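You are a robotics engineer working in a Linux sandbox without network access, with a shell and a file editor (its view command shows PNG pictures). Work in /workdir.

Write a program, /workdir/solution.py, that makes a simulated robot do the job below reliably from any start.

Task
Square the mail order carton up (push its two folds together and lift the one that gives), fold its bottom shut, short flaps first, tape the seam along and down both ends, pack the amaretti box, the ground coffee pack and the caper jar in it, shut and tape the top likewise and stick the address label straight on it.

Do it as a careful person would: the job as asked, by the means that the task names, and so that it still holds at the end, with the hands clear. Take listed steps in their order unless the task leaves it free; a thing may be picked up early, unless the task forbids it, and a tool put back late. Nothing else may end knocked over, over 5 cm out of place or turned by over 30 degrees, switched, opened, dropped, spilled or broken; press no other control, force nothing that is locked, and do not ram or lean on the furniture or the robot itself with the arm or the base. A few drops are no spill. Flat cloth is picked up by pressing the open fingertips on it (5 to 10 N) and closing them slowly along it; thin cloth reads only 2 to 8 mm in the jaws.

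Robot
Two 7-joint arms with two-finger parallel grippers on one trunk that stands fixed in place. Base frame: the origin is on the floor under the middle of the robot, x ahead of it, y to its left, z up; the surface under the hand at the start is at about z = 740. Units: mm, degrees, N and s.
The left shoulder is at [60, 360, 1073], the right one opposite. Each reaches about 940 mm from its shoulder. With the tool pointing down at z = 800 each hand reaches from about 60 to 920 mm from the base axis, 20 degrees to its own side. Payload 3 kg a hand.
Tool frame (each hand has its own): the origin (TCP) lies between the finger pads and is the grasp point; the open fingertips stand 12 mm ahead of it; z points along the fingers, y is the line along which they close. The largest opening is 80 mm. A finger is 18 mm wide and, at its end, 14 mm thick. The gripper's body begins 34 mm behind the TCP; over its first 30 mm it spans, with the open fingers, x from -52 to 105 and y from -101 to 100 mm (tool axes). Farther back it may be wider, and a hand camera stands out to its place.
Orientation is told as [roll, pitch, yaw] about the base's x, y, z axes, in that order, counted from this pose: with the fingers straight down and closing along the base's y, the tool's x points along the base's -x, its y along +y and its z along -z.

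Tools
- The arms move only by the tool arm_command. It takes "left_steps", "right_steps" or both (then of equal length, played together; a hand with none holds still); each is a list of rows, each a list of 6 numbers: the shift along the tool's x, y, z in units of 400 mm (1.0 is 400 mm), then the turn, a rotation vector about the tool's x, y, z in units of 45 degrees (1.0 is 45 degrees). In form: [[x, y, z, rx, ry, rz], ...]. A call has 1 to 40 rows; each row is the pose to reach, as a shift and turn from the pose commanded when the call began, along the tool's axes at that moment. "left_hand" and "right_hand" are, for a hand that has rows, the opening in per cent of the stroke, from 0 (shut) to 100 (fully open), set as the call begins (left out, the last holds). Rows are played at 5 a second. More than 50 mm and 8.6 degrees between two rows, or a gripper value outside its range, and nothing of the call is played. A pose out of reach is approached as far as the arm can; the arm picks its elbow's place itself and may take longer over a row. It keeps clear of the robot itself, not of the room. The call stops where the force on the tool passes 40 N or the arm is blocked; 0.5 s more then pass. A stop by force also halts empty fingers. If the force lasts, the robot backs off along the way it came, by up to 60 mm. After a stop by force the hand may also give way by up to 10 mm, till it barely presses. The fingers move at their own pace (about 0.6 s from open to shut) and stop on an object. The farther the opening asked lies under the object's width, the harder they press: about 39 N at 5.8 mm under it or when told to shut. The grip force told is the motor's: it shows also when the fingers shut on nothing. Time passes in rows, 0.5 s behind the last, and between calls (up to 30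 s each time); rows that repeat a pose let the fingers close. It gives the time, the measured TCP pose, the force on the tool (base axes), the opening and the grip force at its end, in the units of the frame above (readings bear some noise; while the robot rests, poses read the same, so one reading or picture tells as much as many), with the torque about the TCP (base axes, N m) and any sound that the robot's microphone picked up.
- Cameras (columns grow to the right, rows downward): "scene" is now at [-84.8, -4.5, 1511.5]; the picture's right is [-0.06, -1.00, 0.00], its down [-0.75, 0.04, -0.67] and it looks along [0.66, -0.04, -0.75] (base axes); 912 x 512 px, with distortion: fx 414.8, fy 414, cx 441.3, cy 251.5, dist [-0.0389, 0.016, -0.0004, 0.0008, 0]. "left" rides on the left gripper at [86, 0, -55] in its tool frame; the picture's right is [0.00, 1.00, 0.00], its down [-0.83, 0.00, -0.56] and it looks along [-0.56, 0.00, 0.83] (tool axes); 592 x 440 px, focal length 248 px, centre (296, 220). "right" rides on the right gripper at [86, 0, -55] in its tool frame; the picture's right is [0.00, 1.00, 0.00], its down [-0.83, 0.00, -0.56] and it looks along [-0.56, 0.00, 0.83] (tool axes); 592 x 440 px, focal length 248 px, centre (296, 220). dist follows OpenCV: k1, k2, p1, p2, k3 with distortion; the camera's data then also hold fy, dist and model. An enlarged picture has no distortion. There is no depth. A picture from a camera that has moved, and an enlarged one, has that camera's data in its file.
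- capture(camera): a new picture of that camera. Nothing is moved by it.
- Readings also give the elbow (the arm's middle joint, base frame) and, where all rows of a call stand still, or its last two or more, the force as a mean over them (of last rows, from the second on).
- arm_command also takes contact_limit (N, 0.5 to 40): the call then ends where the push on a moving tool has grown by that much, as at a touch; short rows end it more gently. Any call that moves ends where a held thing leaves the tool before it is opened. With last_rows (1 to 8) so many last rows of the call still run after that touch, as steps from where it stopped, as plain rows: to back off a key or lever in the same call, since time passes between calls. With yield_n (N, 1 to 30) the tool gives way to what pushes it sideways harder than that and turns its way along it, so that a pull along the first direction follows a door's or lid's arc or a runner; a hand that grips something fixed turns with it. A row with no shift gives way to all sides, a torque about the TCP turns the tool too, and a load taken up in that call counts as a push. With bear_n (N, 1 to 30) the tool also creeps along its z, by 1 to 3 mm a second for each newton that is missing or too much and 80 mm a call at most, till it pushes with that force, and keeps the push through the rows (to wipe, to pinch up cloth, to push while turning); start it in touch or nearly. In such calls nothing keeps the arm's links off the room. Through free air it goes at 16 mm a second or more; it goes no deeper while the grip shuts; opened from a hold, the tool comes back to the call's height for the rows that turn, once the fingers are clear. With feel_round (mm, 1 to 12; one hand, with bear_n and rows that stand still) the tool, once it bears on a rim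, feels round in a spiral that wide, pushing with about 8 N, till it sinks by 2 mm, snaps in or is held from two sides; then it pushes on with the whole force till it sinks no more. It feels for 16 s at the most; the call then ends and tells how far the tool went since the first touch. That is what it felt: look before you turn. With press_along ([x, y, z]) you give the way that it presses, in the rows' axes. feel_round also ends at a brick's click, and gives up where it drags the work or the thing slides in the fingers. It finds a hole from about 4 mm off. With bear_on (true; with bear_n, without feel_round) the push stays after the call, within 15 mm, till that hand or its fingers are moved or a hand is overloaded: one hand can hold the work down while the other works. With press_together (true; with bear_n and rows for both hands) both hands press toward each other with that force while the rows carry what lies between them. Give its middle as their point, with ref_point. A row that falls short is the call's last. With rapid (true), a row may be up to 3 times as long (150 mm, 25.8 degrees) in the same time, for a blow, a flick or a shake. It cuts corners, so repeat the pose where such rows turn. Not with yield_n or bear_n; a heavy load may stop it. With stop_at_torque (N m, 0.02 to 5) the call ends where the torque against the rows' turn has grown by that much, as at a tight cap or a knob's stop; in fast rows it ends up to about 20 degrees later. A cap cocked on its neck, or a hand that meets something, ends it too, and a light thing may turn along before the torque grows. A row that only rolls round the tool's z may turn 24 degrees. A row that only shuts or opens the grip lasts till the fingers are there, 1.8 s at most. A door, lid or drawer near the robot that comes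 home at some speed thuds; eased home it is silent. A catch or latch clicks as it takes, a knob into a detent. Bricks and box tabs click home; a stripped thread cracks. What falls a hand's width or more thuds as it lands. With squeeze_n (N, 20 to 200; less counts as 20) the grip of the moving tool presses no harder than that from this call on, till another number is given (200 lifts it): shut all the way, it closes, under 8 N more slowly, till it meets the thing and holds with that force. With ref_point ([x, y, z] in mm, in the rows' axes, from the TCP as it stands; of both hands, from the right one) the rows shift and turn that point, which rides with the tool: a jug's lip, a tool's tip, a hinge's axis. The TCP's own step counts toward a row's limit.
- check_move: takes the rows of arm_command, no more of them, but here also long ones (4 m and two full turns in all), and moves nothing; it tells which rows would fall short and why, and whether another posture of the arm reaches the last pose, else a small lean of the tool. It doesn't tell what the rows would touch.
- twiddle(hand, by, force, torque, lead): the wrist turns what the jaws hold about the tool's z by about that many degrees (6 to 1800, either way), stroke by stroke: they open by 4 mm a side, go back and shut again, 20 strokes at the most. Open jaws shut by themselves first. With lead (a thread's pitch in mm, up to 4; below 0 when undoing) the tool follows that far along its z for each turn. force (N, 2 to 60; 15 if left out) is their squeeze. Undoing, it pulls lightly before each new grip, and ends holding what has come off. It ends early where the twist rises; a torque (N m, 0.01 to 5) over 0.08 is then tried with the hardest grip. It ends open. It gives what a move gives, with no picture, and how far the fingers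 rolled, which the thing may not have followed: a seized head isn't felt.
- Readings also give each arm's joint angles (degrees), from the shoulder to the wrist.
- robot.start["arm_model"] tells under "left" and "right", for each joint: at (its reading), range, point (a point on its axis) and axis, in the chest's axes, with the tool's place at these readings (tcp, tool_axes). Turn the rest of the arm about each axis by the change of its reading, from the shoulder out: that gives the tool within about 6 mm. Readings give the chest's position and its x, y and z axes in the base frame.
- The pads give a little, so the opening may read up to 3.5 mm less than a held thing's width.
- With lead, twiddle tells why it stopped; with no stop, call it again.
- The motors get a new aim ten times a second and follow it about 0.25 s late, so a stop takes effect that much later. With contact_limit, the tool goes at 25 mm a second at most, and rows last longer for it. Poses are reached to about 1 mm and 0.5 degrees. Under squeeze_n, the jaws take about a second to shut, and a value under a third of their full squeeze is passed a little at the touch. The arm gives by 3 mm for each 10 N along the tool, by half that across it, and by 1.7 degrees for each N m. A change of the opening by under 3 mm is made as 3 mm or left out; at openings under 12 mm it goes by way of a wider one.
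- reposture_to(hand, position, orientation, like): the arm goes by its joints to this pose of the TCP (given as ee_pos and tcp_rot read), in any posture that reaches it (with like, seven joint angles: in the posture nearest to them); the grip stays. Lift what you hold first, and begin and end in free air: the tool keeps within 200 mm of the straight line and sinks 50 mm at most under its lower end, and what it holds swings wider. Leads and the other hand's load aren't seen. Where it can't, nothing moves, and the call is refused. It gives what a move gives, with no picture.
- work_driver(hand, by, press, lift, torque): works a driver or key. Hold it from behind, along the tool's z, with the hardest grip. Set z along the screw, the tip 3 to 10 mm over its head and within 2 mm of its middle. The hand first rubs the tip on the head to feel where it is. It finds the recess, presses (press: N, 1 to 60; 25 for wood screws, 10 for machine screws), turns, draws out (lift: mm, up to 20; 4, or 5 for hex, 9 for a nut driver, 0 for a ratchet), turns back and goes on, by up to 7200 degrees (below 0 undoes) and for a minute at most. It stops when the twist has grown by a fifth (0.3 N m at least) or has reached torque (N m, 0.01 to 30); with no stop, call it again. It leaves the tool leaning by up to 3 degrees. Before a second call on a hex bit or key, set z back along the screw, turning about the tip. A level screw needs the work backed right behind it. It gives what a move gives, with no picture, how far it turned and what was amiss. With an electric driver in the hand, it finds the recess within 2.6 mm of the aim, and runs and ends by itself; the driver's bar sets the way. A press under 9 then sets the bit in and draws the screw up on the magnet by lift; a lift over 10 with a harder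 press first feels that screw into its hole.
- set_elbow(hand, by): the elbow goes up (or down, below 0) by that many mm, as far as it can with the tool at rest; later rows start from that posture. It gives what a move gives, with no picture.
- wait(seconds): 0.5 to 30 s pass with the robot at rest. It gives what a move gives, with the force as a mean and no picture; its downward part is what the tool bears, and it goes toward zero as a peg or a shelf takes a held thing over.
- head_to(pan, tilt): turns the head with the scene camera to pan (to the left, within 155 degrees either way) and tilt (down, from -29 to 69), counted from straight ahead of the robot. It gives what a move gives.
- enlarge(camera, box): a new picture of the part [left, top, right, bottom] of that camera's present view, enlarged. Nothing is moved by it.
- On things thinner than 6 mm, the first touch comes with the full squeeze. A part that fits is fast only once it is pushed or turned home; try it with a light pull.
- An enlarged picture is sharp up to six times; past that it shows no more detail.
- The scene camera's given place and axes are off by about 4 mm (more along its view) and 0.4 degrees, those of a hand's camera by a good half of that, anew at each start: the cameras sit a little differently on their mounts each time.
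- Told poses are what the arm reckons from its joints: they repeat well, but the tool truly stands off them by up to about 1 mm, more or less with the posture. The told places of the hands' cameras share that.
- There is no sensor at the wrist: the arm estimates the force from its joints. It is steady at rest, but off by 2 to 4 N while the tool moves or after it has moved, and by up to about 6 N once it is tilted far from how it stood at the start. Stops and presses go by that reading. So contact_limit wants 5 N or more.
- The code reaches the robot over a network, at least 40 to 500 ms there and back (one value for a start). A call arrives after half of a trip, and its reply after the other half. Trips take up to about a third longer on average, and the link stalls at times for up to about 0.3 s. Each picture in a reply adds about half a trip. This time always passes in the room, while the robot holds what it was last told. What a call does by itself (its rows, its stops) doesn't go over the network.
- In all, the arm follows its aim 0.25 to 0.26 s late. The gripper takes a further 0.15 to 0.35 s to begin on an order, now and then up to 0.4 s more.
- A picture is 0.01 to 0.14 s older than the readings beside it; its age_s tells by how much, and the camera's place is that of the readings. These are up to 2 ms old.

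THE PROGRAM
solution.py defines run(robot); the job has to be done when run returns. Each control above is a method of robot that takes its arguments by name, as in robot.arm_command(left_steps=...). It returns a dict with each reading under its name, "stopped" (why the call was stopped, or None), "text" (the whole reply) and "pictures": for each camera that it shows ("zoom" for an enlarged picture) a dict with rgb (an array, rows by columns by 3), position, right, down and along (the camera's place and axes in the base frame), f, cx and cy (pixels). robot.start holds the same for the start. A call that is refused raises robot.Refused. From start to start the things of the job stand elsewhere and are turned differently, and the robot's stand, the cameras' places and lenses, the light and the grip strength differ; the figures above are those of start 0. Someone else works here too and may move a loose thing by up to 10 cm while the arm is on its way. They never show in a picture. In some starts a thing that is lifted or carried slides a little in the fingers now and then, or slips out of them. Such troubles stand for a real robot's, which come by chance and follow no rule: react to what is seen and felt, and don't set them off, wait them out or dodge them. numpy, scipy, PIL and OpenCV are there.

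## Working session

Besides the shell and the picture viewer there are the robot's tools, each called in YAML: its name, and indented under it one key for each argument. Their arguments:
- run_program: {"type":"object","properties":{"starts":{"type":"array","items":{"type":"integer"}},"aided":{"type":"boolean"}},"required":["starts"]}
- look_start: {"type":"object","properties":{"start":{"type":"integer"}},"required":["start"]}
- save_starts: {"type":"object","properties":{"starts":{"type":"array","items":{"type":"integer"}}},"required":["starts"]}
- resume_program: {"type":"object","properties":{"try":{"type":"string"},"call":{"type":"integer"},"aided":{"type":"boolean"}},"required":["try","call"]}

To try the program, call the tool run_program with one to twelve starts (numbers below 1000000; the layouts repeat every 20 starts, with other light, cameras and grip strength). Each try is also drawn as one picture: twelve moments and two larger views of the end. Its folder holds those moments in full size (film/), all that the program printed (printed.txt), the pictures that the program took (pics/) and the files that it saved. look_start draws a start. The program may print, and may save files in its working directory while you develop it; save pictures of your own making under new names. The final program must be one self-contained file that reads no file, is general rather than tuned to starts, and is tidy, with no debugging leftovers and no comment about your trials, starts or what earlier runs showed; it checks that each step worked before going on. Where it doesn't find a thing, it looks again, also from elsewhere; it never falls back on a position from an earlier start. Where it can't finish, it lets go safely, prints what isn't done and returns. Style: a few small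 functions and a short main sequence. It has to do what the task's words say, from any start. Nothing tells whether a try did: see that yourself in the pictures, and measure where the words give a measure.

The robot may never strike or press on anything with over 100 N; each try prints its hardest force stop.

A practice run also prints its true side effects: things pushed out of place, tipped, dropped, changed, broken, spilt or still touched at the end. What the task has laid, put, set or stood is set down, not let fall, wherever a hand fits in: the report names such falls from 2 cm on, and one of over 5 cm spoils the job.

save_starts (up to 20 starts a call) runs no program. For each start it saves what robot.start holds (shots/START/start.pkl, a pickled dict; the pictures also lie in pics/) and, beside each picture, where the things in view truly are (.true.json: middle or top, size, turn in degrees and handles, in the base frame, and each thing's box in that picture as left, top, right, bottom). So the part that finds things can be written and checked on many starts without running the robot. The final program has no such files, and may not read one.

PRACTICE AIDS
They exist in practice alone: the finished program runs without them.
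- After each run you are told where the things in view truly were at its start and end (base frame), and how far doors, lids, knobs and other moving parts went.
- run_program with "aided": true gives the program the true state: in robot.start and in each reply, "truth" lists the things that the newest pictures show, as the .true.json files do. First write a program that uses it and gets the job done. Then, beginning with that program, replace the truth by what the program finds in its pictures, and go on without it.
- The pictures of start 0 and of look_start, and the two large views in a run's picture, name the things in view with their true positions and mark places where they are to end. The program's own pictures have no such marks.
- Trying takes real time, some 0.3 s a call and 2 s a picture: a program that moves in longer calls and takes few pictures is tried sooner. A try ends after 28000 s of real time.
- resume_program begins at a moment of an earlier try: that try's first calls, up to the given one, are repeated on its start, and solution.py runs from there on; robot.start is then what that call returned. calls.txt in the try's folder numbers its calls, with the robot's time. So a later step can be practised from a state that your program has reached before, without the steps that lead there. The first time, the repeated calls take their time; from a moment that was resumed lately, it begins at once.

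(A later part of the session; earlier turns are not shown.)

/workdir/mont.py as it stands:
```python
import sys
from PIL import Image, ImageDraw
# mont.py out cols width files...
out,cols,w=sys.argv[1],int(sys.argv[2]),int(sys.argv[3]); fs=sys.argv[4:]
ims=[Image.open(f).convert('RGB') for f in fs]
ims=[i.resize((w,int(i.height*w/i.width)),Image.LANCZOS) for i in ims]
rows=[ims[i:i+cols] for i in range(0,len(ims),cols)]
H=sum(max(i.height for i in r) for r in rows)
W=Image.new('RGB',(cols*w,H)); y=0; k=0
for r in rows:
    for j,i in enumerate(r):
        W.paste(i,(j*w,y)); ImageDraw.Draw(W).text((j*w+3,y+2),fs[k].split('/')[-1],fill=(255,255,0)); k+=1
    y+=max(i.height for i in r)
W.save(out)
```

```bash
cd /workdir && cat lib0.py
```

```text
import numpy as np, cv2, time, json
from scipy.spatial.transform import Rotation as Rot
np.set_printoptions(precision=1,suppress=True,linewidth=200)
R0=np.diag([-1.,1,-1])
X,Y,Z=np.eye(3)
L,Rr='left','right'
def V(*a): return np.array(a,float)
def unit(v): v=np.asarray(v,float); return v/np.linalg.norm(v)
def rpy(r,p,y): return Rot.from_euler('xyz',[r,p,y],degrees=True).as_matrix()@R0
def rot(axis,deg): return Rot.from_rotvec(unit(axis)*np.radians(deg)).as_matrix()
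def frame(z,y):
    z=unit(z); y=np.asarray(y,float); y=unit(y-z*(y@z)); return np.c_[np.cross(y,z),y,z]
def angle(A,B): return np.degrees(Rot.from_matrix(A@B.T).magnitude())
def lerp(a,b,t):
    return a[0]+(b[0]-a[0])*t, Rot.from_rotvec(Rot.from_matrix(b[1]@a[1].T).as_rotvec()*t).as_matrix()@a[1]
class Bot:
    def __init__(s,robot):
        s.r=robot; s.last=robot.start; s.cmd={}; s.T={}; s.n=0
        for h in (L,Rr): s.cmd[h]=s.pose(h)
        s.note(robot.start)
    def note(s,r):
        s.n+=1
        for t in r.get('truth') or []: s.T[t['name'].replace('mail order carton ','')]=t
        return r
    def pose(s,h): return V(*s.last[h+'_ee_pos']), rpy(*s.last[h+'_tcp_rot'])
    def rows(s,h,poses):
        p0,Ra=s.cmd[h]
        return [list(map(float,np.r_[Ra.T@(p-p0)/400,Rot.from_matrix(Ra.T@R).as_rotvec(degrees=True)/45])) for p,R in poses]
    def path(s,step=45,ang=8,quiet=False,**kw):
        W={h:[s.cmd[h]]+[(V(*p),R) for p,R in kw.pop(h)] for h in (L,Rr) if h in kw}
        P={h:[] for h in W}
        for i in range(1,len(next(iter(W.values())))):
            n=int(max(max(1,np.ceil(np.linalg.norm(w[i][0]-w[i-1][0])/step-1e-6),np.ceil(angle(w[i][1],w[i-1][1])/ang-1e-6)) for w in W.values()))
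            for h,w in W.items(): P[h]+=[lerp(w[i-1],w[i],k/n) for k in range(1,n+1)]
        for i in range(0,len(next(iter(P.values()))),40):
            s.last=s.note(s.r.arm_command(**{h+'_steps':s.rows(h,P[h][i:i+40]) for h in P},**kw))
            for h in P:
                s.cmd[h]=P[h][i:i+40][-1]; m=s.pose(h)
                if s.last['stopped'] or np.linalg.norm(m[0]-s.cmd[h][0])>12 or angle(m[1],s.cmd[h][1])>6 or 'bear_n' in kw:
                    if 'bear_n' not in kw and 'contact_limit' not in kw: print('  resync',h,s.cmd[h][0],m[0],round(angle(m[1],s.cmd[h][1]),1))
                    s.cmd[h]=m
            extra=s.last['text'].split('clock:')[0].strip()
            if s.last['stopped'] or extra: print('  [%d]'%(s.n-1),extra[:400] or s.last['stopped'])
            if s.last['stopped']: break
        return s.last
    def go(s,h,p=None,R=None,hand=None,**kw):
        p0,Ra=s.cmd[h]
        if hand is not None: kw[h+'_hand']=hand/0.8
        return s.path(**{h:[(p0 if p is None else p,Ra if R is None else R)]},**kw)
    def by(s,h,d,**kw): return s.go(h,s.cmd[h][0]+V(*d),**kw)
    def grip(s,h,mm,rows=4,**kw): return s.path(**{h:[s.cmd[h]]*rows,h+'_hand':mm/0.8},**kw)
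    def repost(s,h,p,R,like=None):
        o=Rot.from_matrix(R@R0.T).as_euler('xyz',degrees=True)
        kw={} if like is None else {'like':[float(a) for a in like]}
        s.last=s.note(s.r.reposture_to(hand=h,position=[float(a) for a in p],orientation=[float(a) for a in o],**kw)); s.cmd[h]=s.pose(h); return s.last
    def wait(s,t): s.last=s.note(s.r.wait(seconds=t)); return s.last
    def snap(s,cam='scene',box=None):
        r=s.note(s.r.capture(camera=cam) if box is None else s.r.enlarge(camera=cam,box=[int(a) for a in box]))
        return next(iter(r['pictures'].values()))
    def st(s,tag='',hands=(L,Rr)):
        print('[%d] %s t=%.1f'%(s.n-1,tag,s.last['clock']),' | '.join('%s p%s r%s F%s o%.1f'%(h[0],V(*s.last[h+'_ee_pos']),V(*s.last[h+'_tcp_rot']).round(),V(*s.last[h+'_ft_force']),s.last[h+'_opening']) for h in hands))
    def joints(s): print('   q',V(*s.last['left_joint angles']).round(),V(*s.last['right_joint angles']).round())
    def carton(s):
        o=[]
        for n,t in sorted(s.T.items()):
            if 'now' in t: o.append('%s=%d'%(''.join(w[0] for w in n.split()),t['now']))
        t=s.T.get('mail order carton'); i=s.T.get('inside')
        print('   ',' '.join(o),t and (t['centre'],t['yaw'],t['tilt']),i and (i['top'],i['yaw']))
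def proj(c,P):
    d=np.asarray(P,float)-c['position']; z=d@c['along']
    return np.stack([c['cx']+c['f']*(d@c['right'])/z,c['cy']+c['f']*(d@c['down'])/z],-1)
def lookat(cam,target,up=(0,0,1)):
    al=unit(V(*target)-V(*cam)); dn=V(*up); dn=unit(dn-al*(dn@al)); rt=np.cross(dn,al)
    C=np.c_[rt,dn,al]; Ct=np.c_[[0,1,0],[-.827,0,-.562],[-.562,0,.827]]
    R=Rot.from_matrix(C@Ct.T).as_matrix()
    return V(*cam)-R@V(86,0,-55),R
GX=-40
def gunpose(roller,tilt,t=-X):
    gx=-(np.cos(np.radians(tilt))*Z+np.sin(np.radians(tilt))*t); gz=np.cross(Z,t)
    gy=np.cross(gz,gx)
    if gz@Y>0: gz=-gz; gy=-gy
    return V(*roller)-(141-GX)*gx+34*gy,frame(-gz,gy)
class Box:
    """c: middle at table level; el: seam direction (away from robot); es: left"""
    def __init__(s,c,yaw):
        s.c=V(c[0],c[1],740); s.yaw=(yaw+90)%180-90; s.R=rot(Z,s.yaw); s.el,s.es=s.R[:,0],s.R[:,1]
    def at(s,l,t,z): return s.c+l*s.el+t*s.es+z*Z
    def side(s,sg,t,z,l=0,tilt=40):
        zt=-np.cos(np.radians(tilt))*Z-np.sin(np.radians(tilt))*sg*s.es
        return s.at(l,sg*t,z)-12*zt,frame(zt,sg*s.el)
def tbox(b):
    b.snap('scene',(330,110,610,330)); t=b.T['inside']; return Box(t['top'],t['yaw'])
SG={L:1,Rr:-1}
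def both(b,f,pts,**kw): return b.path(**{h:[f(SG[h],*p) for p in pts] for h in SG},**kw)
def quarter(b,B,g,h0,h1,R0_,look):
    g=V(*g)
    def P(sg,a,gap,lift):
        T=rot(B.es,a); a_=np.radians(a); M=B.at(0,0,h0*np.cos(a_)+h1*np.sin(a_)+lift)
        return M+T@B.R@(g+(0,sg*(78.3+13.5+gap),0)),T@R0_(sg)
    both(b,P,[(0,40,30)],left_hand=50,right_hand=50); both(b,P,[(0,8,0)],step=20); both(b,P,[(0,-4,0)],step=3); look('squeeze')
    both(b,P,[(0,-4,12)],step=4); both(b,P,[(a,-4,12) for a in range(5,91,5)],step=20); look('turned')
    both(b,P,[(90,-4,1)],step=3); both(b,P,[(90,10,1)],step=5); both(b,P,[(90,40,30)],step=25); look('down'); b.joints()
def turn_over(b,B,look):
    quarter(b,B,(-68,0,75),94.7,114,lambda sg:B.side(sg,0,0,tilt=82)[1],look)
    quarter(b,B,(-15.5,0,68),114,94.7,lambda sg:rot(B.es,-90)@B.side(sg,0,0,tilt=78)[1]@rot(Z,180),look)
def splay(b,B,look,peak=100):
    def P(sg,t,z): return B.side(sg,t,112+z,tilt=25)
    def arc(ph,r=58):
        a=np.radians(ph); n=2+9*abs(np.cos(a-np.radians(25))); return 76.5+r*np.sin(a)-n*np.cos(a),r*np.cos(a)+n*np.sin(a)
    both(b,P,[(130,130),(52,100)],step=25,left_hand=50,right_hand=50); both(b,P,[(52,58)],step=10); look('in')
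    both(b,P,[arc(a) for a in range(0,51,5)],step=6); look('50')
    both(b,P,[arc(a) for a in range(55,peak+1,5)],step=6); look('peak')
    both(b,P,[arc(a) for a in range(peak,39,-10)]+[(120,130)],step=15); look('free')
def larc(ph,be=40):
    r=max(45,56-.25*max(ph,0))
    ph=np.radians(ph); n=2+9*abs(np.cos(np.radians(be)+ph)); return (76.5-r*np.sin(ph)+n*np.cos(ph),r*np.cos(ph)+n*np.sin(ph))
def gun_grip(g):
    R=rpy(0,0,g['yaw']); return V(*g['centre'])-GX*R[:,0]-16*R[:,1],R
def fetch_gun(b,g):
    p,R=gun_grip(g)
    b.go(Rr,p+250*Z,R,hand=52); b.go(Rr,p+30*Z); b.go(Rr,p,step=10); b.grip(Rr,0,5,squeeze_n=200); b.by(Rr,(0,0,60),step=10); b.by(Rr,(0,0,200))
def return_gun(b,g):
    p,R=gun_grip(g)
    b.go(Rr,p+250*Z,R); b.go(Rr,p+30*Z); b.go(Rr,p+1*Z,step=4); b.grip(Rr,52); b.by(Rr,(0,0,60),step=15); b.by(Rr,(0,0,200))
def tape(b,B,H,look):
    Rh=B.R@R0
    b.go(L,B.at(-70,0,H+130),Rh,hand=76); b.go(L,B.at(-70,0,H+80)); b.go(L,B.at(-70,0,H+60),step=6)
    for ph in (50,60,70,80,90):
        a=np.radians(ph); s=76.5-60*np.sin(a)+2*np.cos(a); z=60*np.cos(a)+2*np.sin(a)+12
        b.go(L,B.at(-70,0,H+z-(3 if ph==90 else 0)),hand=2*s,step=4)
    look('hold')
    def G(l,z,t,s=0): return gunpose(B.at(l,s,H+1.8+z),t,-B.el)
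    def mv(*pts,**kw): return b.path(right=[G(*p) for p in pts],**kw)
    mv((100,90,30,-250),(150,10,10,-150),(150,-20,0,-60),(145,-45,0)); mv((128,-45,0),step=5); look('near')
    for l in (124,121,119):
        mv((l,-45,0),step=2); b.wait(.5); b.st('l%d'%l,[Rr])
        if V(*b.last['right_ft_force'])@B.el>3: break
    mv((l,0,0),step=5); mv(*[(110+10*np.cos(a),10*np.sin(a),np.degrees(a)/9) for a in np.radians([30,60,90])],step=3); mv((70,10,10),step=5); look('top')
    b.by(L,(0,0,30),step=5); b.by(L,(0,170,60),hand=80,step=25)
    mv((0,10,10),(-80,10,15),step=5); look('top2')
    R=B.R@frame((0,-0.64,-.77),X)
    b.go(L,B.at(30,90,H+62),R); b.go(L,B.at(30,60,H+27),step=10); b.go(L,B.at(30,60,H+10),step=2)
    mv((-110,10,12),(-116,8,12),(-120,3,12),(-120,-3,12),(-118,-9,15),step=4); look('round')
    mv((-118,-13,25),(-117.5,-18,35),(-117,-25,44),step=4,ang=3); mv((-117,-50,44),step=5); look('down')
    for t in (36,30,24):
        a=np.radians(t); mv((-105-max(12,25*np.cos(a)-13*np.sin(a)),-50,t),step=4,ang=2); b.st('t%d'%t,[Rr])
    b.by(Rr,-20*B.el,step=4); b.by(Rr,(-10,-70,20),step=10); look('off')
    b.by(L,(0,20,30),step=8); b.by(L,(0,100,60)); b.by(Rr,(0,-150,60))
```

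```bash
cd /workdir && ls runs | head -80; cat geo.py; cat kin.py; cat last.sh
```

```text
002_start0
003_start0
004_start0
005_start9
006_start9
007_start9
008_start0
009_start0
010_start9
011_start9
012_start9
013_start0
013_start1
013_start2
013_start3
013_start4
013_start5
013_start6
013_start7
013_start8
013_start9
014_start9
015_start9
016_start9
017_start9
018_start9
019_start9
020_start9
021_start9
022_start9
023_start9
024_start9
025_start9
026_start9
027_start9
028_start9
029_start9
030_start9
031_start9
032_start9
033_start9
034_start9
035_start9
036_start9
037_start9
038_start9
039_start9
040_start9
041_start9
042_start9
043_start9
044_start9
import json,numpy as np,cv2
np.set_printoptions(precision=1,suppress=True,linewidth=200)
def load(f):
    c=json.load(open(f.replace('.png','.json')))
    for k in ('position','right','down','along'): c[k]=np.array(c[k],float)
    c['rgb']=cv2.imread(f)[:,:,::-1].copy(); return c
def ray(c,u,v):
    x,y=(u-c['cx'])/c['f'],(v-c['cy'])/c.get('fy',c['f'])
    if c.get('dist') is not None:
        x,y=cv2.undistortPoints(np.array([[[x,y]]],float),np.eye(3),np.array(c['dist'],float))[0,0]
    return c['along']+x*c['right']+y*c['down']
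def onz(c,u,v,z):
    d=ray(c,u,v); return c['position']+d*(z-c['position'][2])/d[2]
def tri(obs):
    A=np.zeros((3,3));b=np.zeros(3)
    for c,u,v in obs:
        d=ray(c,u,v); d/=np.linalg.norm(d); M=np.eye(3)-np.outer(d,d); A+=M; b+=M@c['position']
    return np.linalg.solve(A,b)
def proj(c,P):
    d=np.asarray(P,float)-c['position']; z=d@c['along']; x=(d@c['right'])/z; y=(d@c['down'])/z
    if c.get('dist') is not None:
        k1,k2,p1,p2,k3=c['dist']; r=x*x+y*y; g=1+k1*r+k2*r*r+k3*r**3
        x,y=x*g+2*p1*x*y+p2*(r+2*x*x),y*g+p1*(r+2*y*y)+2*p2*x*y
    return np.stack([c['cx']+c['f']*x,c['cy']+c.get('fy',c['f'])*y],-1)
def ortho(c,o,ex,ey,w,h,s=1):
    a,b=np.meshgrid(np.arange(w*s)/s,np.arange(h*s)/s)
    P=np.asarray(o,float)+a[...,None]*np.asarray(ex,float)+b[...,None]*np.asarray(ey,float)
    m=proj(c,P).astype(np.float32); return cv2.remap(c['rgb'],m[...,0],m[...,1],cv2.INTER_CUBIC)
import pickle,numpy as np
from scipy.spatial.transform import Rotation as Rot
AM=pickle.load(open('/workdir/shots/0/start.pkl','rb'))['arm_model']
CH=np.array([0,0,1072.8])
def rod(a,t):
    K=np.array([[0,-a[2],a[1]],[a[2],0,-a[0]],[-a[1],a[0],0]]); return np.eye(3)+np.sin(t)*K+(1-np.cos(t))*K@K
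class Arm:
    def __init__(s,h):
        m=AM[h]; s.at=np.array(m['at']); s.rg=np.array(m['range']); s.pt=np.array(m['point'])+CH
        s.ax=np.array(m['axis']); s.ax/=np.linalg.norm(s.ax,axis=1)[:,None]; s.tcp=np.array(m['tcp'])+CH; s.R=np.array(m['tool_axes']).T
    def fk(s,q):
        R=np.eye(3); t=np.zeros(3); P=[];A=[]
        for i in range(7):
            p=R@s.pt[i]+t; a=R@s.ax[i]; P.append(p); A.append(a)
            M=rod(a,np.radians(q[i]-s.at[i])); R=M@R; t=M@(t-p)+p
        return R@s.tcp+t,R@s.R,np.array(P),np.array(A)
    def ik(s,p,R,q,it=60,null=0.1):
        q=np.array(q,float); mid=s.rg.mean(1); hw=(s.rg[:,1]-s.rg[:,0])/2
        for k in range(it):
            p1,R1,P,A=s.fk(q); e=np.r_[(p-p1)/300,Rot.from_matrix(R@R1.T).as_rotvec()]
            J=np.r_[np.cross(A,p1-P).T/300,A.T]; Ji=J.T@np.linalg.inv(J@J.T+1e-3*np.eye(6))
            u=(q-mid)/hw; g=-null*u**5*(k<it-8)
            d=Ji@e+(np.eye(7)-Ji@J)@g; d*=min(1,.3/(np.abs(d).max()+1e-9))
            q=np.clip(q+np.degrees(d),s.rg[:,0]+1,s.rg[:,1]-1)
        p1,R1,P,A=s.fk(q)
        return q,np.linalg.norm(p-p1)+3*np.degrees(Rot.from_matrix(R@R1.T).magnitude()),P
    def margin(s,q): return np.minimum(q-s.rg[:,0],s.rg[:,1]-q).min()
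    def track(s,poses,q=None,show=True):
        from lib0 import lerp,angle
        q=s.at if q is None else q; a=s.fk(q)[:2]; worst=(0,999)
        for b in poses:
            b=(np.array(b[0],float),b[1]); n=int(max(1,np.linalg.norm(b[0]-a[0])/40,angle(a[1],b[1])/8)); m=999;E=0
            for k in range(1,n+1):
                q,e,P=s.ik(*lerp(a,b,k/n),q,14); m=min(m,s.margin(q)); E=max(E,e)
            if show: print('  p',b[0].round(),'q',q.round(),'err %.0f margin %.0f'%(E,m),'elbow',P[3].round(),'wrist',P[4].round())
            a=b
        return q
ARM={h:Arm(h) for h in ('left','right')}
#!/bin/bash
# last.sh cols width [pattern] [skip]: montage of the newest run's pictures
R=${RUN:-$(ls -d runs/* | sort -V | tail -1)}
python3 mont.py v/m.png ${1:-3} ${2:-592} $(ls $R/pics/*.png | sort -V | grep -v '/000_' | grep -E "${3:-.}" | tail -n +${4:-1} | head -n ${5:-30})
echo $R
```

```bash
cd /workdir && N=$(wc -l < lib0.py); for r in 005 006 007 014 016 022; do echo "=== $r"; awk '/^def run/{f=1} f' runs/${r}_start9/solution.py; done
```

```text
=== 005
def run(robot):
    b=Bot(robot)
    RL=rot(X,-10)@rpy(0,0,-90); RR=rot(X,10)@rpy(0,0,90)
    print(RL[:,2],RR[:,2],RL[:,0])
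    tip=V(-9,0,12)
    def at(p,R): return (V(*p)-R@tip,R)
    b.path(left=[at((560,0,950),RL),at((560,-15,800),RL)],right=[at((560,-420,950),RR),at((560,-405,800),RR)],left_hand=80,right_hand=80)
    b.st(); b.joints()
    b.path(left=[at((560,-15,752),RL)],right=[at((560,-405,752),RR)])
    b.go(L,b.cmd[L][0]-15*Z,contact_limit=5,step=3); b.st()
    b.go(Rr,b.cmd[Rr][0]-15*Z,contact_limit=5,step=3); b.st()
    b.snap(Rr); b.snap(L)
    zl=b.pose(L)[0][2]+2; zr=b.pose(Rr)[0][2]+2
    b.path(left=[(V(*b.cmd[L][0][:2],zl),RL)],right=[(V(*b.cmd[Rr][0][:2],zr),RR)])
    b.path(left=[(b.cmd[L][0]-9*Y,RL)],right=[(b.cmd[Rr][0]+9*Y,RR)],step=3); b.wait(.5); b.st()
    for i in range(4):
        b.by(Rr,(0,1.5,0)); b.wait(.5); b.st()
    b.snap(Rr); b.carton()
    p0=b.cmd[Rr][0]
    def arc(a): return (p0+V(0,152*(np.cos(np.radians(2))-np.cos(np.radians(a))),152*(np.sin(np.radians(a))-np.sin(np.radians(2)))),RR)
    for a in (10,25,45):
        b.path(right=[arc(t) for t in np.arange(a-{10:6,25:12,45:18}[a],a+1,3)],step=10); b.st(); b.snap('scene',(280,130,640,400)); b.carton()
    b.snap(Rr); b.snap(L)
=== 006
def run(robot):
    b=Bot(robot)
    RL=b.cmd[L][1]; RR=b.cmd[Rr][1]
    p0=V(560,-400.5,755.5)
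    def arc(a): return (p0+V(0,152*(np.cos(np.radians(2))-np.cos(np.radians(a))),152*(np.sin(np.radians(a))-np.sin(np.radians(2)))),RR)
    def look(): b.st(); b.snap('scene',(280,130,640,400)); b.carton()
    for a in (40,35,30,25,20):
        b.path(right=[arc(a)]); b.st()
    look()
    b.path(right=[arc(t) for t in range(20,46,5)]); b.st()
    RL=rot(X,-24)@rpy(0,0,-90)
    tip=V(-9,0,12); q=b.cmd[L][0]+b.cmd[L][1]@tip
    b.go(L,q-RL@tip+2*Z,RL,ang=3); b.st()
    for a in (55,65,72,80):
        b.path(right=[arc(a-4),arc(a)]); b.st()
    look()
    for a in (70,60,50,40):
        b.path(right=[arc(a+4),arc(a)]); b.st()
    look()
    b.wait(10); look()
=== 007
def run(robot):
    b=Bot(robot)
    def look(): b.st(); b.snap('scene',(280,130,640,400)); b.carton()
    b.st()
    for i in range(3):
        b.by(Rr,(0,-4,4)); b.st()
    look()
    b.by(Rr,(0,-80,30),step=8); look()
    b.by(L,(0,20,100),step=20); look()
    b.wait(15); look()
=== 014
def run(robot):
    b=Bot(robot)
    def look(tag=''): b.st(tag); b.snap('scene',(250,40,680,400)); b.carton()
    b.path(left=[((560,8,950),b.cmd[L][1])],right=[((560,-400,1000),b.cmd[Rr][1])])
    b.go(Rr,(450,-560,1100),R0)
    z=V(np.cos(np.radians(35)),0,-np.sin(np.radians(35))); R=frame(z,Z); Rd=frame(-Z,X)
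    b.path(left=[((520,-150,1000),Rd),((390,-266,880),R)],left_hand=60)
    look()
    b.go(L,(402,-266,835),R,step=20); b.go(L,(444,-266,826),R,step=10); look()
    b.grip(L,0,6); look('shut')
    b.go(L,(450,-266,900),frame(V(np.cos(np.radians(45)),0,-np.sin(np.radians(45))),Z),step=15); look()
    b.go(L,(560,-200,1010),Rd,step=15,ang=4); look()
    b.go(L,(640,-100,1005),R0,step=15,ang=5); look()
    b.go(L,(640,-100,988),R0,step=5); look()
    b.grip(L,50); look()
    b.by(L,(0,0,60),step=15); b.go(L,(450,300,1100)); look()
=== 016
def run(robot):
    b=Bot(robot)
    def look(tag=''): b.st(tag); b.snap('scene',(250,40,680,400)); b.carton()
    b.go(L,(650,-235,1005),step=15); b.go(L,(650,-235,988),step=5); b.grip(L,30); b.by(L,(0,0,60),step=15); b.go(L,(500,200,1100)); look()
    t=b.T['left bottom flap']; th0=t0=b.T['left wall']['now']
    pl=V(*t['centre']); pr=V(*b.T['right bottom flap']['centre']); print(pl,pr)
    d=unit(pl-pr); a0=np.degrees(np.arctan2(d[1],d[0]))-90
    u=V(np.sin(np.radians(th0)),-np.cos(np.radians(th0)),0); u=rot(Z,a0)@u; n=np.cross(Z,u)
    pl[2]=pr[2]=983; c=(pl+pr)/2
    R=yawR(th0-90+a0)
    b.path(left=[(pl+(0,0,70)+5*n,R)],right=[(pr+(0,0,70)-5*n,R)],left_hand=30,right_hand=30); b.st()
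    b.path(left=[(pl+5*n,R)],right=[(pr-5*n,R)],step=8); look(); b.joints()
    if b.last['stopped']: return
    b.path(left=[(pl,R)]*6,right=[(pr,R)]*6,left_hand=0,right_hand=0)
    c=c+(0,0,12)
    def poses(t,c):
        a=a0*0-(t-th0)*20/140; d=rot(Z,a)@Y; R=yawR(t-90+a)
        return (c+110*d,R),(c-110*d,R)
    now=[th0]
    def th(t):
        P=[poses(k,c) for k in np.linspace(now[0],t,int(abs(t-now[0])/5)+2)[1:]]; now[0]=t
        b.path(left=[p[0] for p in P],right=[p[1] for p in P],ang=6,step=10)
        return b.last['stopped']
    th(th0); look()
    for t in (60,90,120,150,165,130,100,90):
        if th(t): break
        look(str(t)); print(V(*b.last['left_ft_torque'])*100,V(*b.last['right_ft_torque'])*100)
    c=c-(0,0,10); th(now[0])
    b.path(left=[b.cmd[L]]*6,right=[b.cmd[Rr]]*6,left_hand=40,right_hand=40); look('open')
    b.path(left=[(b.cmd[L][0]+(0,0,70),b.cmd[L][1]),((500,300,1100),R0)],right=[(b.cmd[Rr][0]+(0,0,70),b.cmd[Rr][1]),((450,-500,1100),R0)],step=30); look('end')
=== 022
def run(robot):
    b=Bot(robot)
    def look(tag=''): b.st(tag); b.snap('scene',(300,100,660,400)); b.carton()
    c=V(576.5,-158,0); el=unit(V(35,220,0))
    def P(l,z,sg,be=6):
        o=sg*el; zt=-np.cos(np.radians(be))*Z-np.sin(np.radians(be))*o; R=frame(zt,el)
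        return c+o*l+Z*z-12*zt+54*sg*R[:,1],R
    def mv(*pts,**kw): return b.path(left=[P(l,z,1) for l,z in pts],right=[P(l,z,-1) for l,z in pts],**kw)
    mv((90,970),(70,955),(68,920),(72,895),(80,886),step=6); look('down')
    for l in (84,88,92):
        mv((l,886),step=2); b.wait(.5); look('out %d'%l)
        if abs(b.last['left_ft_force'][1])>18: break
    mv((70,890),(66,905),(66,960),step=5); mv((79,1050),(250,1100),step=30); look('end')
    b.go(Rr,(450,-560,1100),R0)
    t=b.T['back bottom flap']; p=V(*t['centre'])+40*el; p[2]=985
    b.go(L,p+60*Z,yawR(-99),hand=30); b.go(L,p,step=10); b.grip(L,0,6); b.by(L,(0,0,20),step=5)
    b.go(L,(590,-53,1005),R0,step=10,ang=5); b.go(L,(590,-53,987),step=4); b.grip(L,30); b.by(L,(0,0,60),step=15); look()
    c=V(*b.T['inside']['top']); c[2]=927.5
    def P(s,z,sg,be=40,l=0):
        o=sg*Y; zt=-np.cos(np.radians(be))*Z-np.sin(np.radians(be))*o; R=frame(zt,sg*X)
        return c+o*s+Z*z+l*X-12*zt,R
    def arc(ph,be=40):
        r=max(45,56-.25*ph)
        ph=np.radians(ph); n=2+9*abs(np.cos(np.radians(be)+ph)); return (76.5-r*np.sin(ph)+n*np.cos(ph),r*np.cos(ph)+n*np.sin(ph))
    mv((140,120),(100,58),step=25)
    for a in (20,40,60,88):
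        mv(*[arc(k) for k in range(a-20,a+1,5)],step=6); look(str(a))
        if b.last['stopped']: return
    mv(*[arc(a) for a in range(80,29,-10)],(130,110),step=12); look('free')
    g={'centre':(634,-566,769),'yaw':10}; R=rpy(0,0,g['yaw']); gx=-R[:,0]; gy=R[:,1]
    p=V(*g['centre'])+GX*gx-16*gy
    b.go(Rr,p+250*Z,R,hand=52); b.go(Rr,p+30*Z); b.go(Rr,p,step=10); b.grip(Rr,0,5); b.by(Rr,(0,0,60),step=10); b.by(Rr,(0,0,200))
    c=V(*b.T['inside']['top']); c[2]=0; print(c)
    b.go(L,c+(-50,0,1020),R0,hand=56); b.go(L,c+(-50,0,960),step=6); look('hold')
    b.go(L,c+(-50,0,941),step=2); b.wait(1); look('hold')
```

```bash
cd /workdir && for r in 034 035 037 038 039 041 042 043; do echo "=== $r"; awk '/^def run/{f=1} f' runs/${r}_start9/solution.py; done
```

```text
=== 034
def run(robot):
    b=Bot(robot)
    def look(tag=''): b.st(tag); b.snap('scene',(330,110,610,330)); b.carton()
    B=tbox(b)
    turn_over(b,B,look)
    both(b,lambda sg:B.side(sg,170,260,tilt=40),[()])
    B=tbox(b); splay(b,B,look)
=== 035
def run(robot):
    b=Bot(robot)
    def look(tag=''): b.st(tag); b.snap('scene',(330,110,610,330)); b.carton()
    B=Box((628,-124),1)
    b.path(left=[(B.at(30,170,230),b.cmd[L][1]),(B.at(0,230,300),R0)],right=[(B.at(30,-170,230),b.cmd[Rr][1]),(B.at(0,-230,300),R0)]); b.joints()
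    both(b,lambda sg:B.side(sg,170,260,tilt=25),[()]); b.joints()
    splay(b,B,look,110)
    for n in ('amaretti box','ground coffee pack','caper jar','address label','label feeder'): print(b.T.get(n))
=== 037
def run(robot):
    b=Bot(robot)
    def look(tag='',h=(L,Rr)): b.st(tag,h); b.snap('scene',(330,110,610,330)); b.carton()
    B=Box((628,-124),1)
    b.go(Rr,B.at(-50,-380,330),R0)
    b.go(L,B.at(-50,230,300),rpy(0,0,-90))
    def pack(c,h,yaw,l,t,yaw2,z,d=8):
        p=V(c[0],c[1],740+h+12-d); R=rpy(0,0,yaw)
        b.path(left=[(V(*p[:2],970),rpy(0,0,(yaw-90)/2)),(V(*p[:2],900),R)],left_hand=95); b.go(L,p+15*Z); b.go(L,p,step=8)
        b.grip(L,0,8,squeeze_n=20); b.by(L,(0,0,30),step=10); b.wait(.5); b.st('held',[L]); w=b.last['left_opening']
        q=B.at(l,t,z-740); R2=rpy(0,0,yaw2+B.yaw)
        b.path(left=[(V(*p[:2],970),R),(V(q[0],q[1]+150,970),R2),(V(*q[:2],970),R2),(V(*q[:2],880),R2)])
        b.go(L,q,step=6); b.wait(.5); look('down',[L])
        b.grip(L,w+8,5); b.go(L,V(*q[:2],880),step=12);b.go(L,V(*q[:2],970)); b.go(L,B.at(-50,230,240),rpy(0,0,-90))
    pack((467,81),50,-91,-53,15,-180,817)
    pack((444,243),45,47,53,15,0,817)
    pack((576,191),60,-90,0,-43,-90,809,12)
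    look('packed')
    for n in ('amaretti box','ground coffee pack','caper jar'): print(b.T.get(n))
    def P(sg,l,z,t=15,tilt=17):
        p,R=B.side(sg,t,108+z,-sg*l,tilt); return p-sg*54*B.el,R
    both(b,P,[(135,130,120)],left_hand=100,right_hand=100); both(b,P,[(135,110),(130,42)],step=20); look('out'); b.joints()
    both(b,P,[(90,46),(70,31)],step=6); look('half')
    both(b,P,[(62,10),(62,-5)],step=6); look('down'); b.joints()
    both(b,P,[(62,30),(90,100),(90,130,150)],step=20); look('free')
=== 038
def run(robot):
    b=Bot(robot)
    def look(tag='',h=(L,Rr)): b.st(tag,h); b.snap('scene',(330,110,610,330)); b.carton()
    B=Box((628,-124),1)
    b.go(L,(576,191,900),R0,hand=76)
    for i in range(2):
        b.snap(L); c=b.T['caper jar']['centre']; print(c); b.go(L,(c[0],c[1],850-20*i),step=20)
    p=V(c[0],c[1],800); b.go(L,p,step=6); b.grip(L,0,8,squeeze_n=20); b.by(L,(0,0,30),step=10); b.st('held',[L]); w=b.last['left_opening']
    q=B.at(0,-43,69); R2=rpy(0,0,-89)
    b.path(left=[(V(*p[:2],970),R0),(V(q[0],q[1]+150,970),R2),(V(*q[:2],970),R2),(V(*q[:2],880),R2)])
    b.go(L,q,step=6); look('down',[L])
    b.grip(L,w+8,5); b.go(L,V(*q[:2],880),step=12);b.go(L,V(*q[:2],970)); b.go(L,B.at(-50,230,240),rpy(0,0,-90))
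    look('packed'); print(b.T.get('caper jar'))
    def P(sg,l,z,t=3,tilt=18):
        p,R=B.side(sg,t,108+z,-sg*l,tilt); return p-sg*54*B.el,R
    both(b,P,[(135,130,120)],left_hand=100,right_hand=100); both(b,P,[(135,110),(130,42)],step=20)
    both(b,P,[(90,46),(70,31),(62,10),(64,-12)],step=6); look('down')
    both(b,P,[(62,30),(90,100),(90,130,150)],step=20); look('free')
    R=rpy(0,0,-89)
    b.go(L,B.at(0,35,220),R,hand=0); b.go(Rr,*B.side(-1,190,200))
    b.go(L,B.at(0,35,130),step=15)
    for z in (90,80,77,74):
        b.go(L,B.at(0,35,z),step=4); look('hold',[L])
        if b.last['left_ft_force'][2]>20: break
    def arc(ph,be=40):
        r=max(45,56-.25*max(ph,0))
        ph=np.radians(ph); n=2+9*abs(np.cos(np.radians(be)+ph)); return (76.5-r*np.sin(ph)+n*np.cos(ph),112+r*np.cos(ph)+n*np.sin(ph))
    b.path(right=[B.side(-1,175,130),B.side(-1,*arc(-70))],step=12); look('under')
    for a in (-30,0,20,40,60):
        b.path(right=[B.side(-1,*arc(k)) for k in range(a-20,a+1,5)],step=6); look(str(a))
        if b.last['stopped']: return
=== 039
def run(robot):
    b=Bot(robot)
    def look(tag='',h=(L,Rr)): b.st(tag,h); b.snap('scene',(370,130,570,320)); b.carton()
    B=Box((628,-124),1); R=rpy(0,0,-89)
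    def A(sg,k): t,z=larc(k); return B.side(sg,t,112+z)
    b.cmd[L]=(B.at(0,35,74),R); b.cmd[Rr]=A(-1,40)
    b.go(L,B.at(0,45,100),step=6); b.go(L,B.at(0,55,220),step=15); look('holder out')
    b.path(right=[A(-1,k) for k in range(45,86,5)],step=6); look('A85')
    b.go(L,*B.side(1,190,200),hand=80); b.path(left=[B.side(1,175,130),A(1,-70)],step=12)
    b.path(left=[A(1,k) for k in range(-65,89,6)],step=6); look('B')
    both(b,A,[(88,)],step=4)
    both(b,A,[(a,) for a in range(80,19,-10)],step=12); both(b,B.side,[(130,230)],step=20); look('free')
    B=Box((631,-125),1)
    g={'centre':(634,-566,769),'yaw':10}
    b.go(L,B.at(-70,100,260),R0)
    fetch_gun(b,g); tape(b,B,112,look); return_gun(b,g); look('end')
    b.go(L,(570,150,900),R0); b.snap(L); b.snap('scene',(330,190,430,280))
=== 041
def run(robot):
    b=Bot(robot)
    def look(tag=''): b.st(tag,[Rr]); b.snap(L,(176,130,416,310)); print('   ',b.T['address label'])
    def Rp(a): a=np.radians(a); return frame(V(np.cos(a),0,-np.sin(a)),-Z)
    b.go(L,*lookat((640,380,850),(640,150,815)))
    b.path(right=[((480,-300,1050),frame(-Z,-X)),((500,0,1000),Rp(60)),((540,150,900),Rp(35))],right_hand=30/.8); b.joints()
    b.go(Rr,(580,150,835),step=15); b.go(Rr,(610,150,817),step=4); look('in')
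    b.go(Rr,(610,150,822),hand=16,step=3); look('up')
    b.grip(Rr,0,8,squeeze_n=20); look('shut')
    b.by(Rr,(-10,0,8),step=3); look('pull')
    b.by(Rr,(-20,0,30),step=5); look('pull')
    b.by(Rr,(0,0,40),step=5); look('pull')
=== 042
def run(robot):
    b=Bot(robot); B=Box((631,-114),-2)
    def look(tag=''): b.st(tag,[Rr]); b.snap(L,(146,110,446,330)); t=b.T['address label']; print('   ',t['centre'],t['yaw'],t['tilt'],t['foot_top_z'])
    def P(l,z,a): a=np.radians(a); return B.at(l,-35,113.8+z),B.R@frame(V(np.cos(a),0,-np.sin(a)),-Z)
    b.by(Rr,(0,0,90),step=15); b.go(Rr,*P(0,130,50),step=25)
    b.go(L,(640,200,950)); b.go(L,*lookat((630,110,900),(630,-150,880))); look('hang')
    b.go(Rr,*P(0,100,50),step=6); look('100')
    for l,z in [(-5,88),(-15,75),(-25,58),(-33,42),(-39,28)]:
        b.go(Rr,*P(l,z,50),step=4); look(str(z))
=== 043
def run(robot):
    b=Bot(robot); B=Box((630,-114),-2)
    def look(tag=''): b.st(tag); b.snap('scene',(400,160,530,270)); t=b.T['address label']; print('   ',t['centre'],t['yaw'],t['tilt'],t['foot_top_z'])
    def P(l,z,a): a=np.radians(a); return B.at(l,-35,113.8+z),B.R@frame(V(np.cos(a),0,-np.sin(a)),-Z)
    b.go(L,*B.side(1,60,190,50,35),hand=0); b.go(L,*B.side(1,-30,135,45,35),step=15); b.go(L,*B.side(1,-30,116,45,35),step=3); look('press')
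    b.grip(Rr,16); look('open')
    b.go(Rr,*P(-55,26,50),step=3); look('back')
    b.go(Rr,*P(-85,50,50),step=8); look('back')
    b.go(Rr,*P(-150,150,50),step=25); b.by(Rr,(0,-200,0))
    b.go(L,*B.side(1,-30,140,45,35),step=8); look('up')
    for l in (0,-38):
        b.go(L,*B.side(1,-30,150,l,35),step=15); b.go(L,*B.side(1,-30,116,l,35),step=4); b.st('p',[L]); b.go(L,*B.side(1,-30,150,l,35),step=15)
    b.go(L,*lookat((630,110,900),(630,-150,880))); b.snap(L,(146,110,446,330));  look('end')
```

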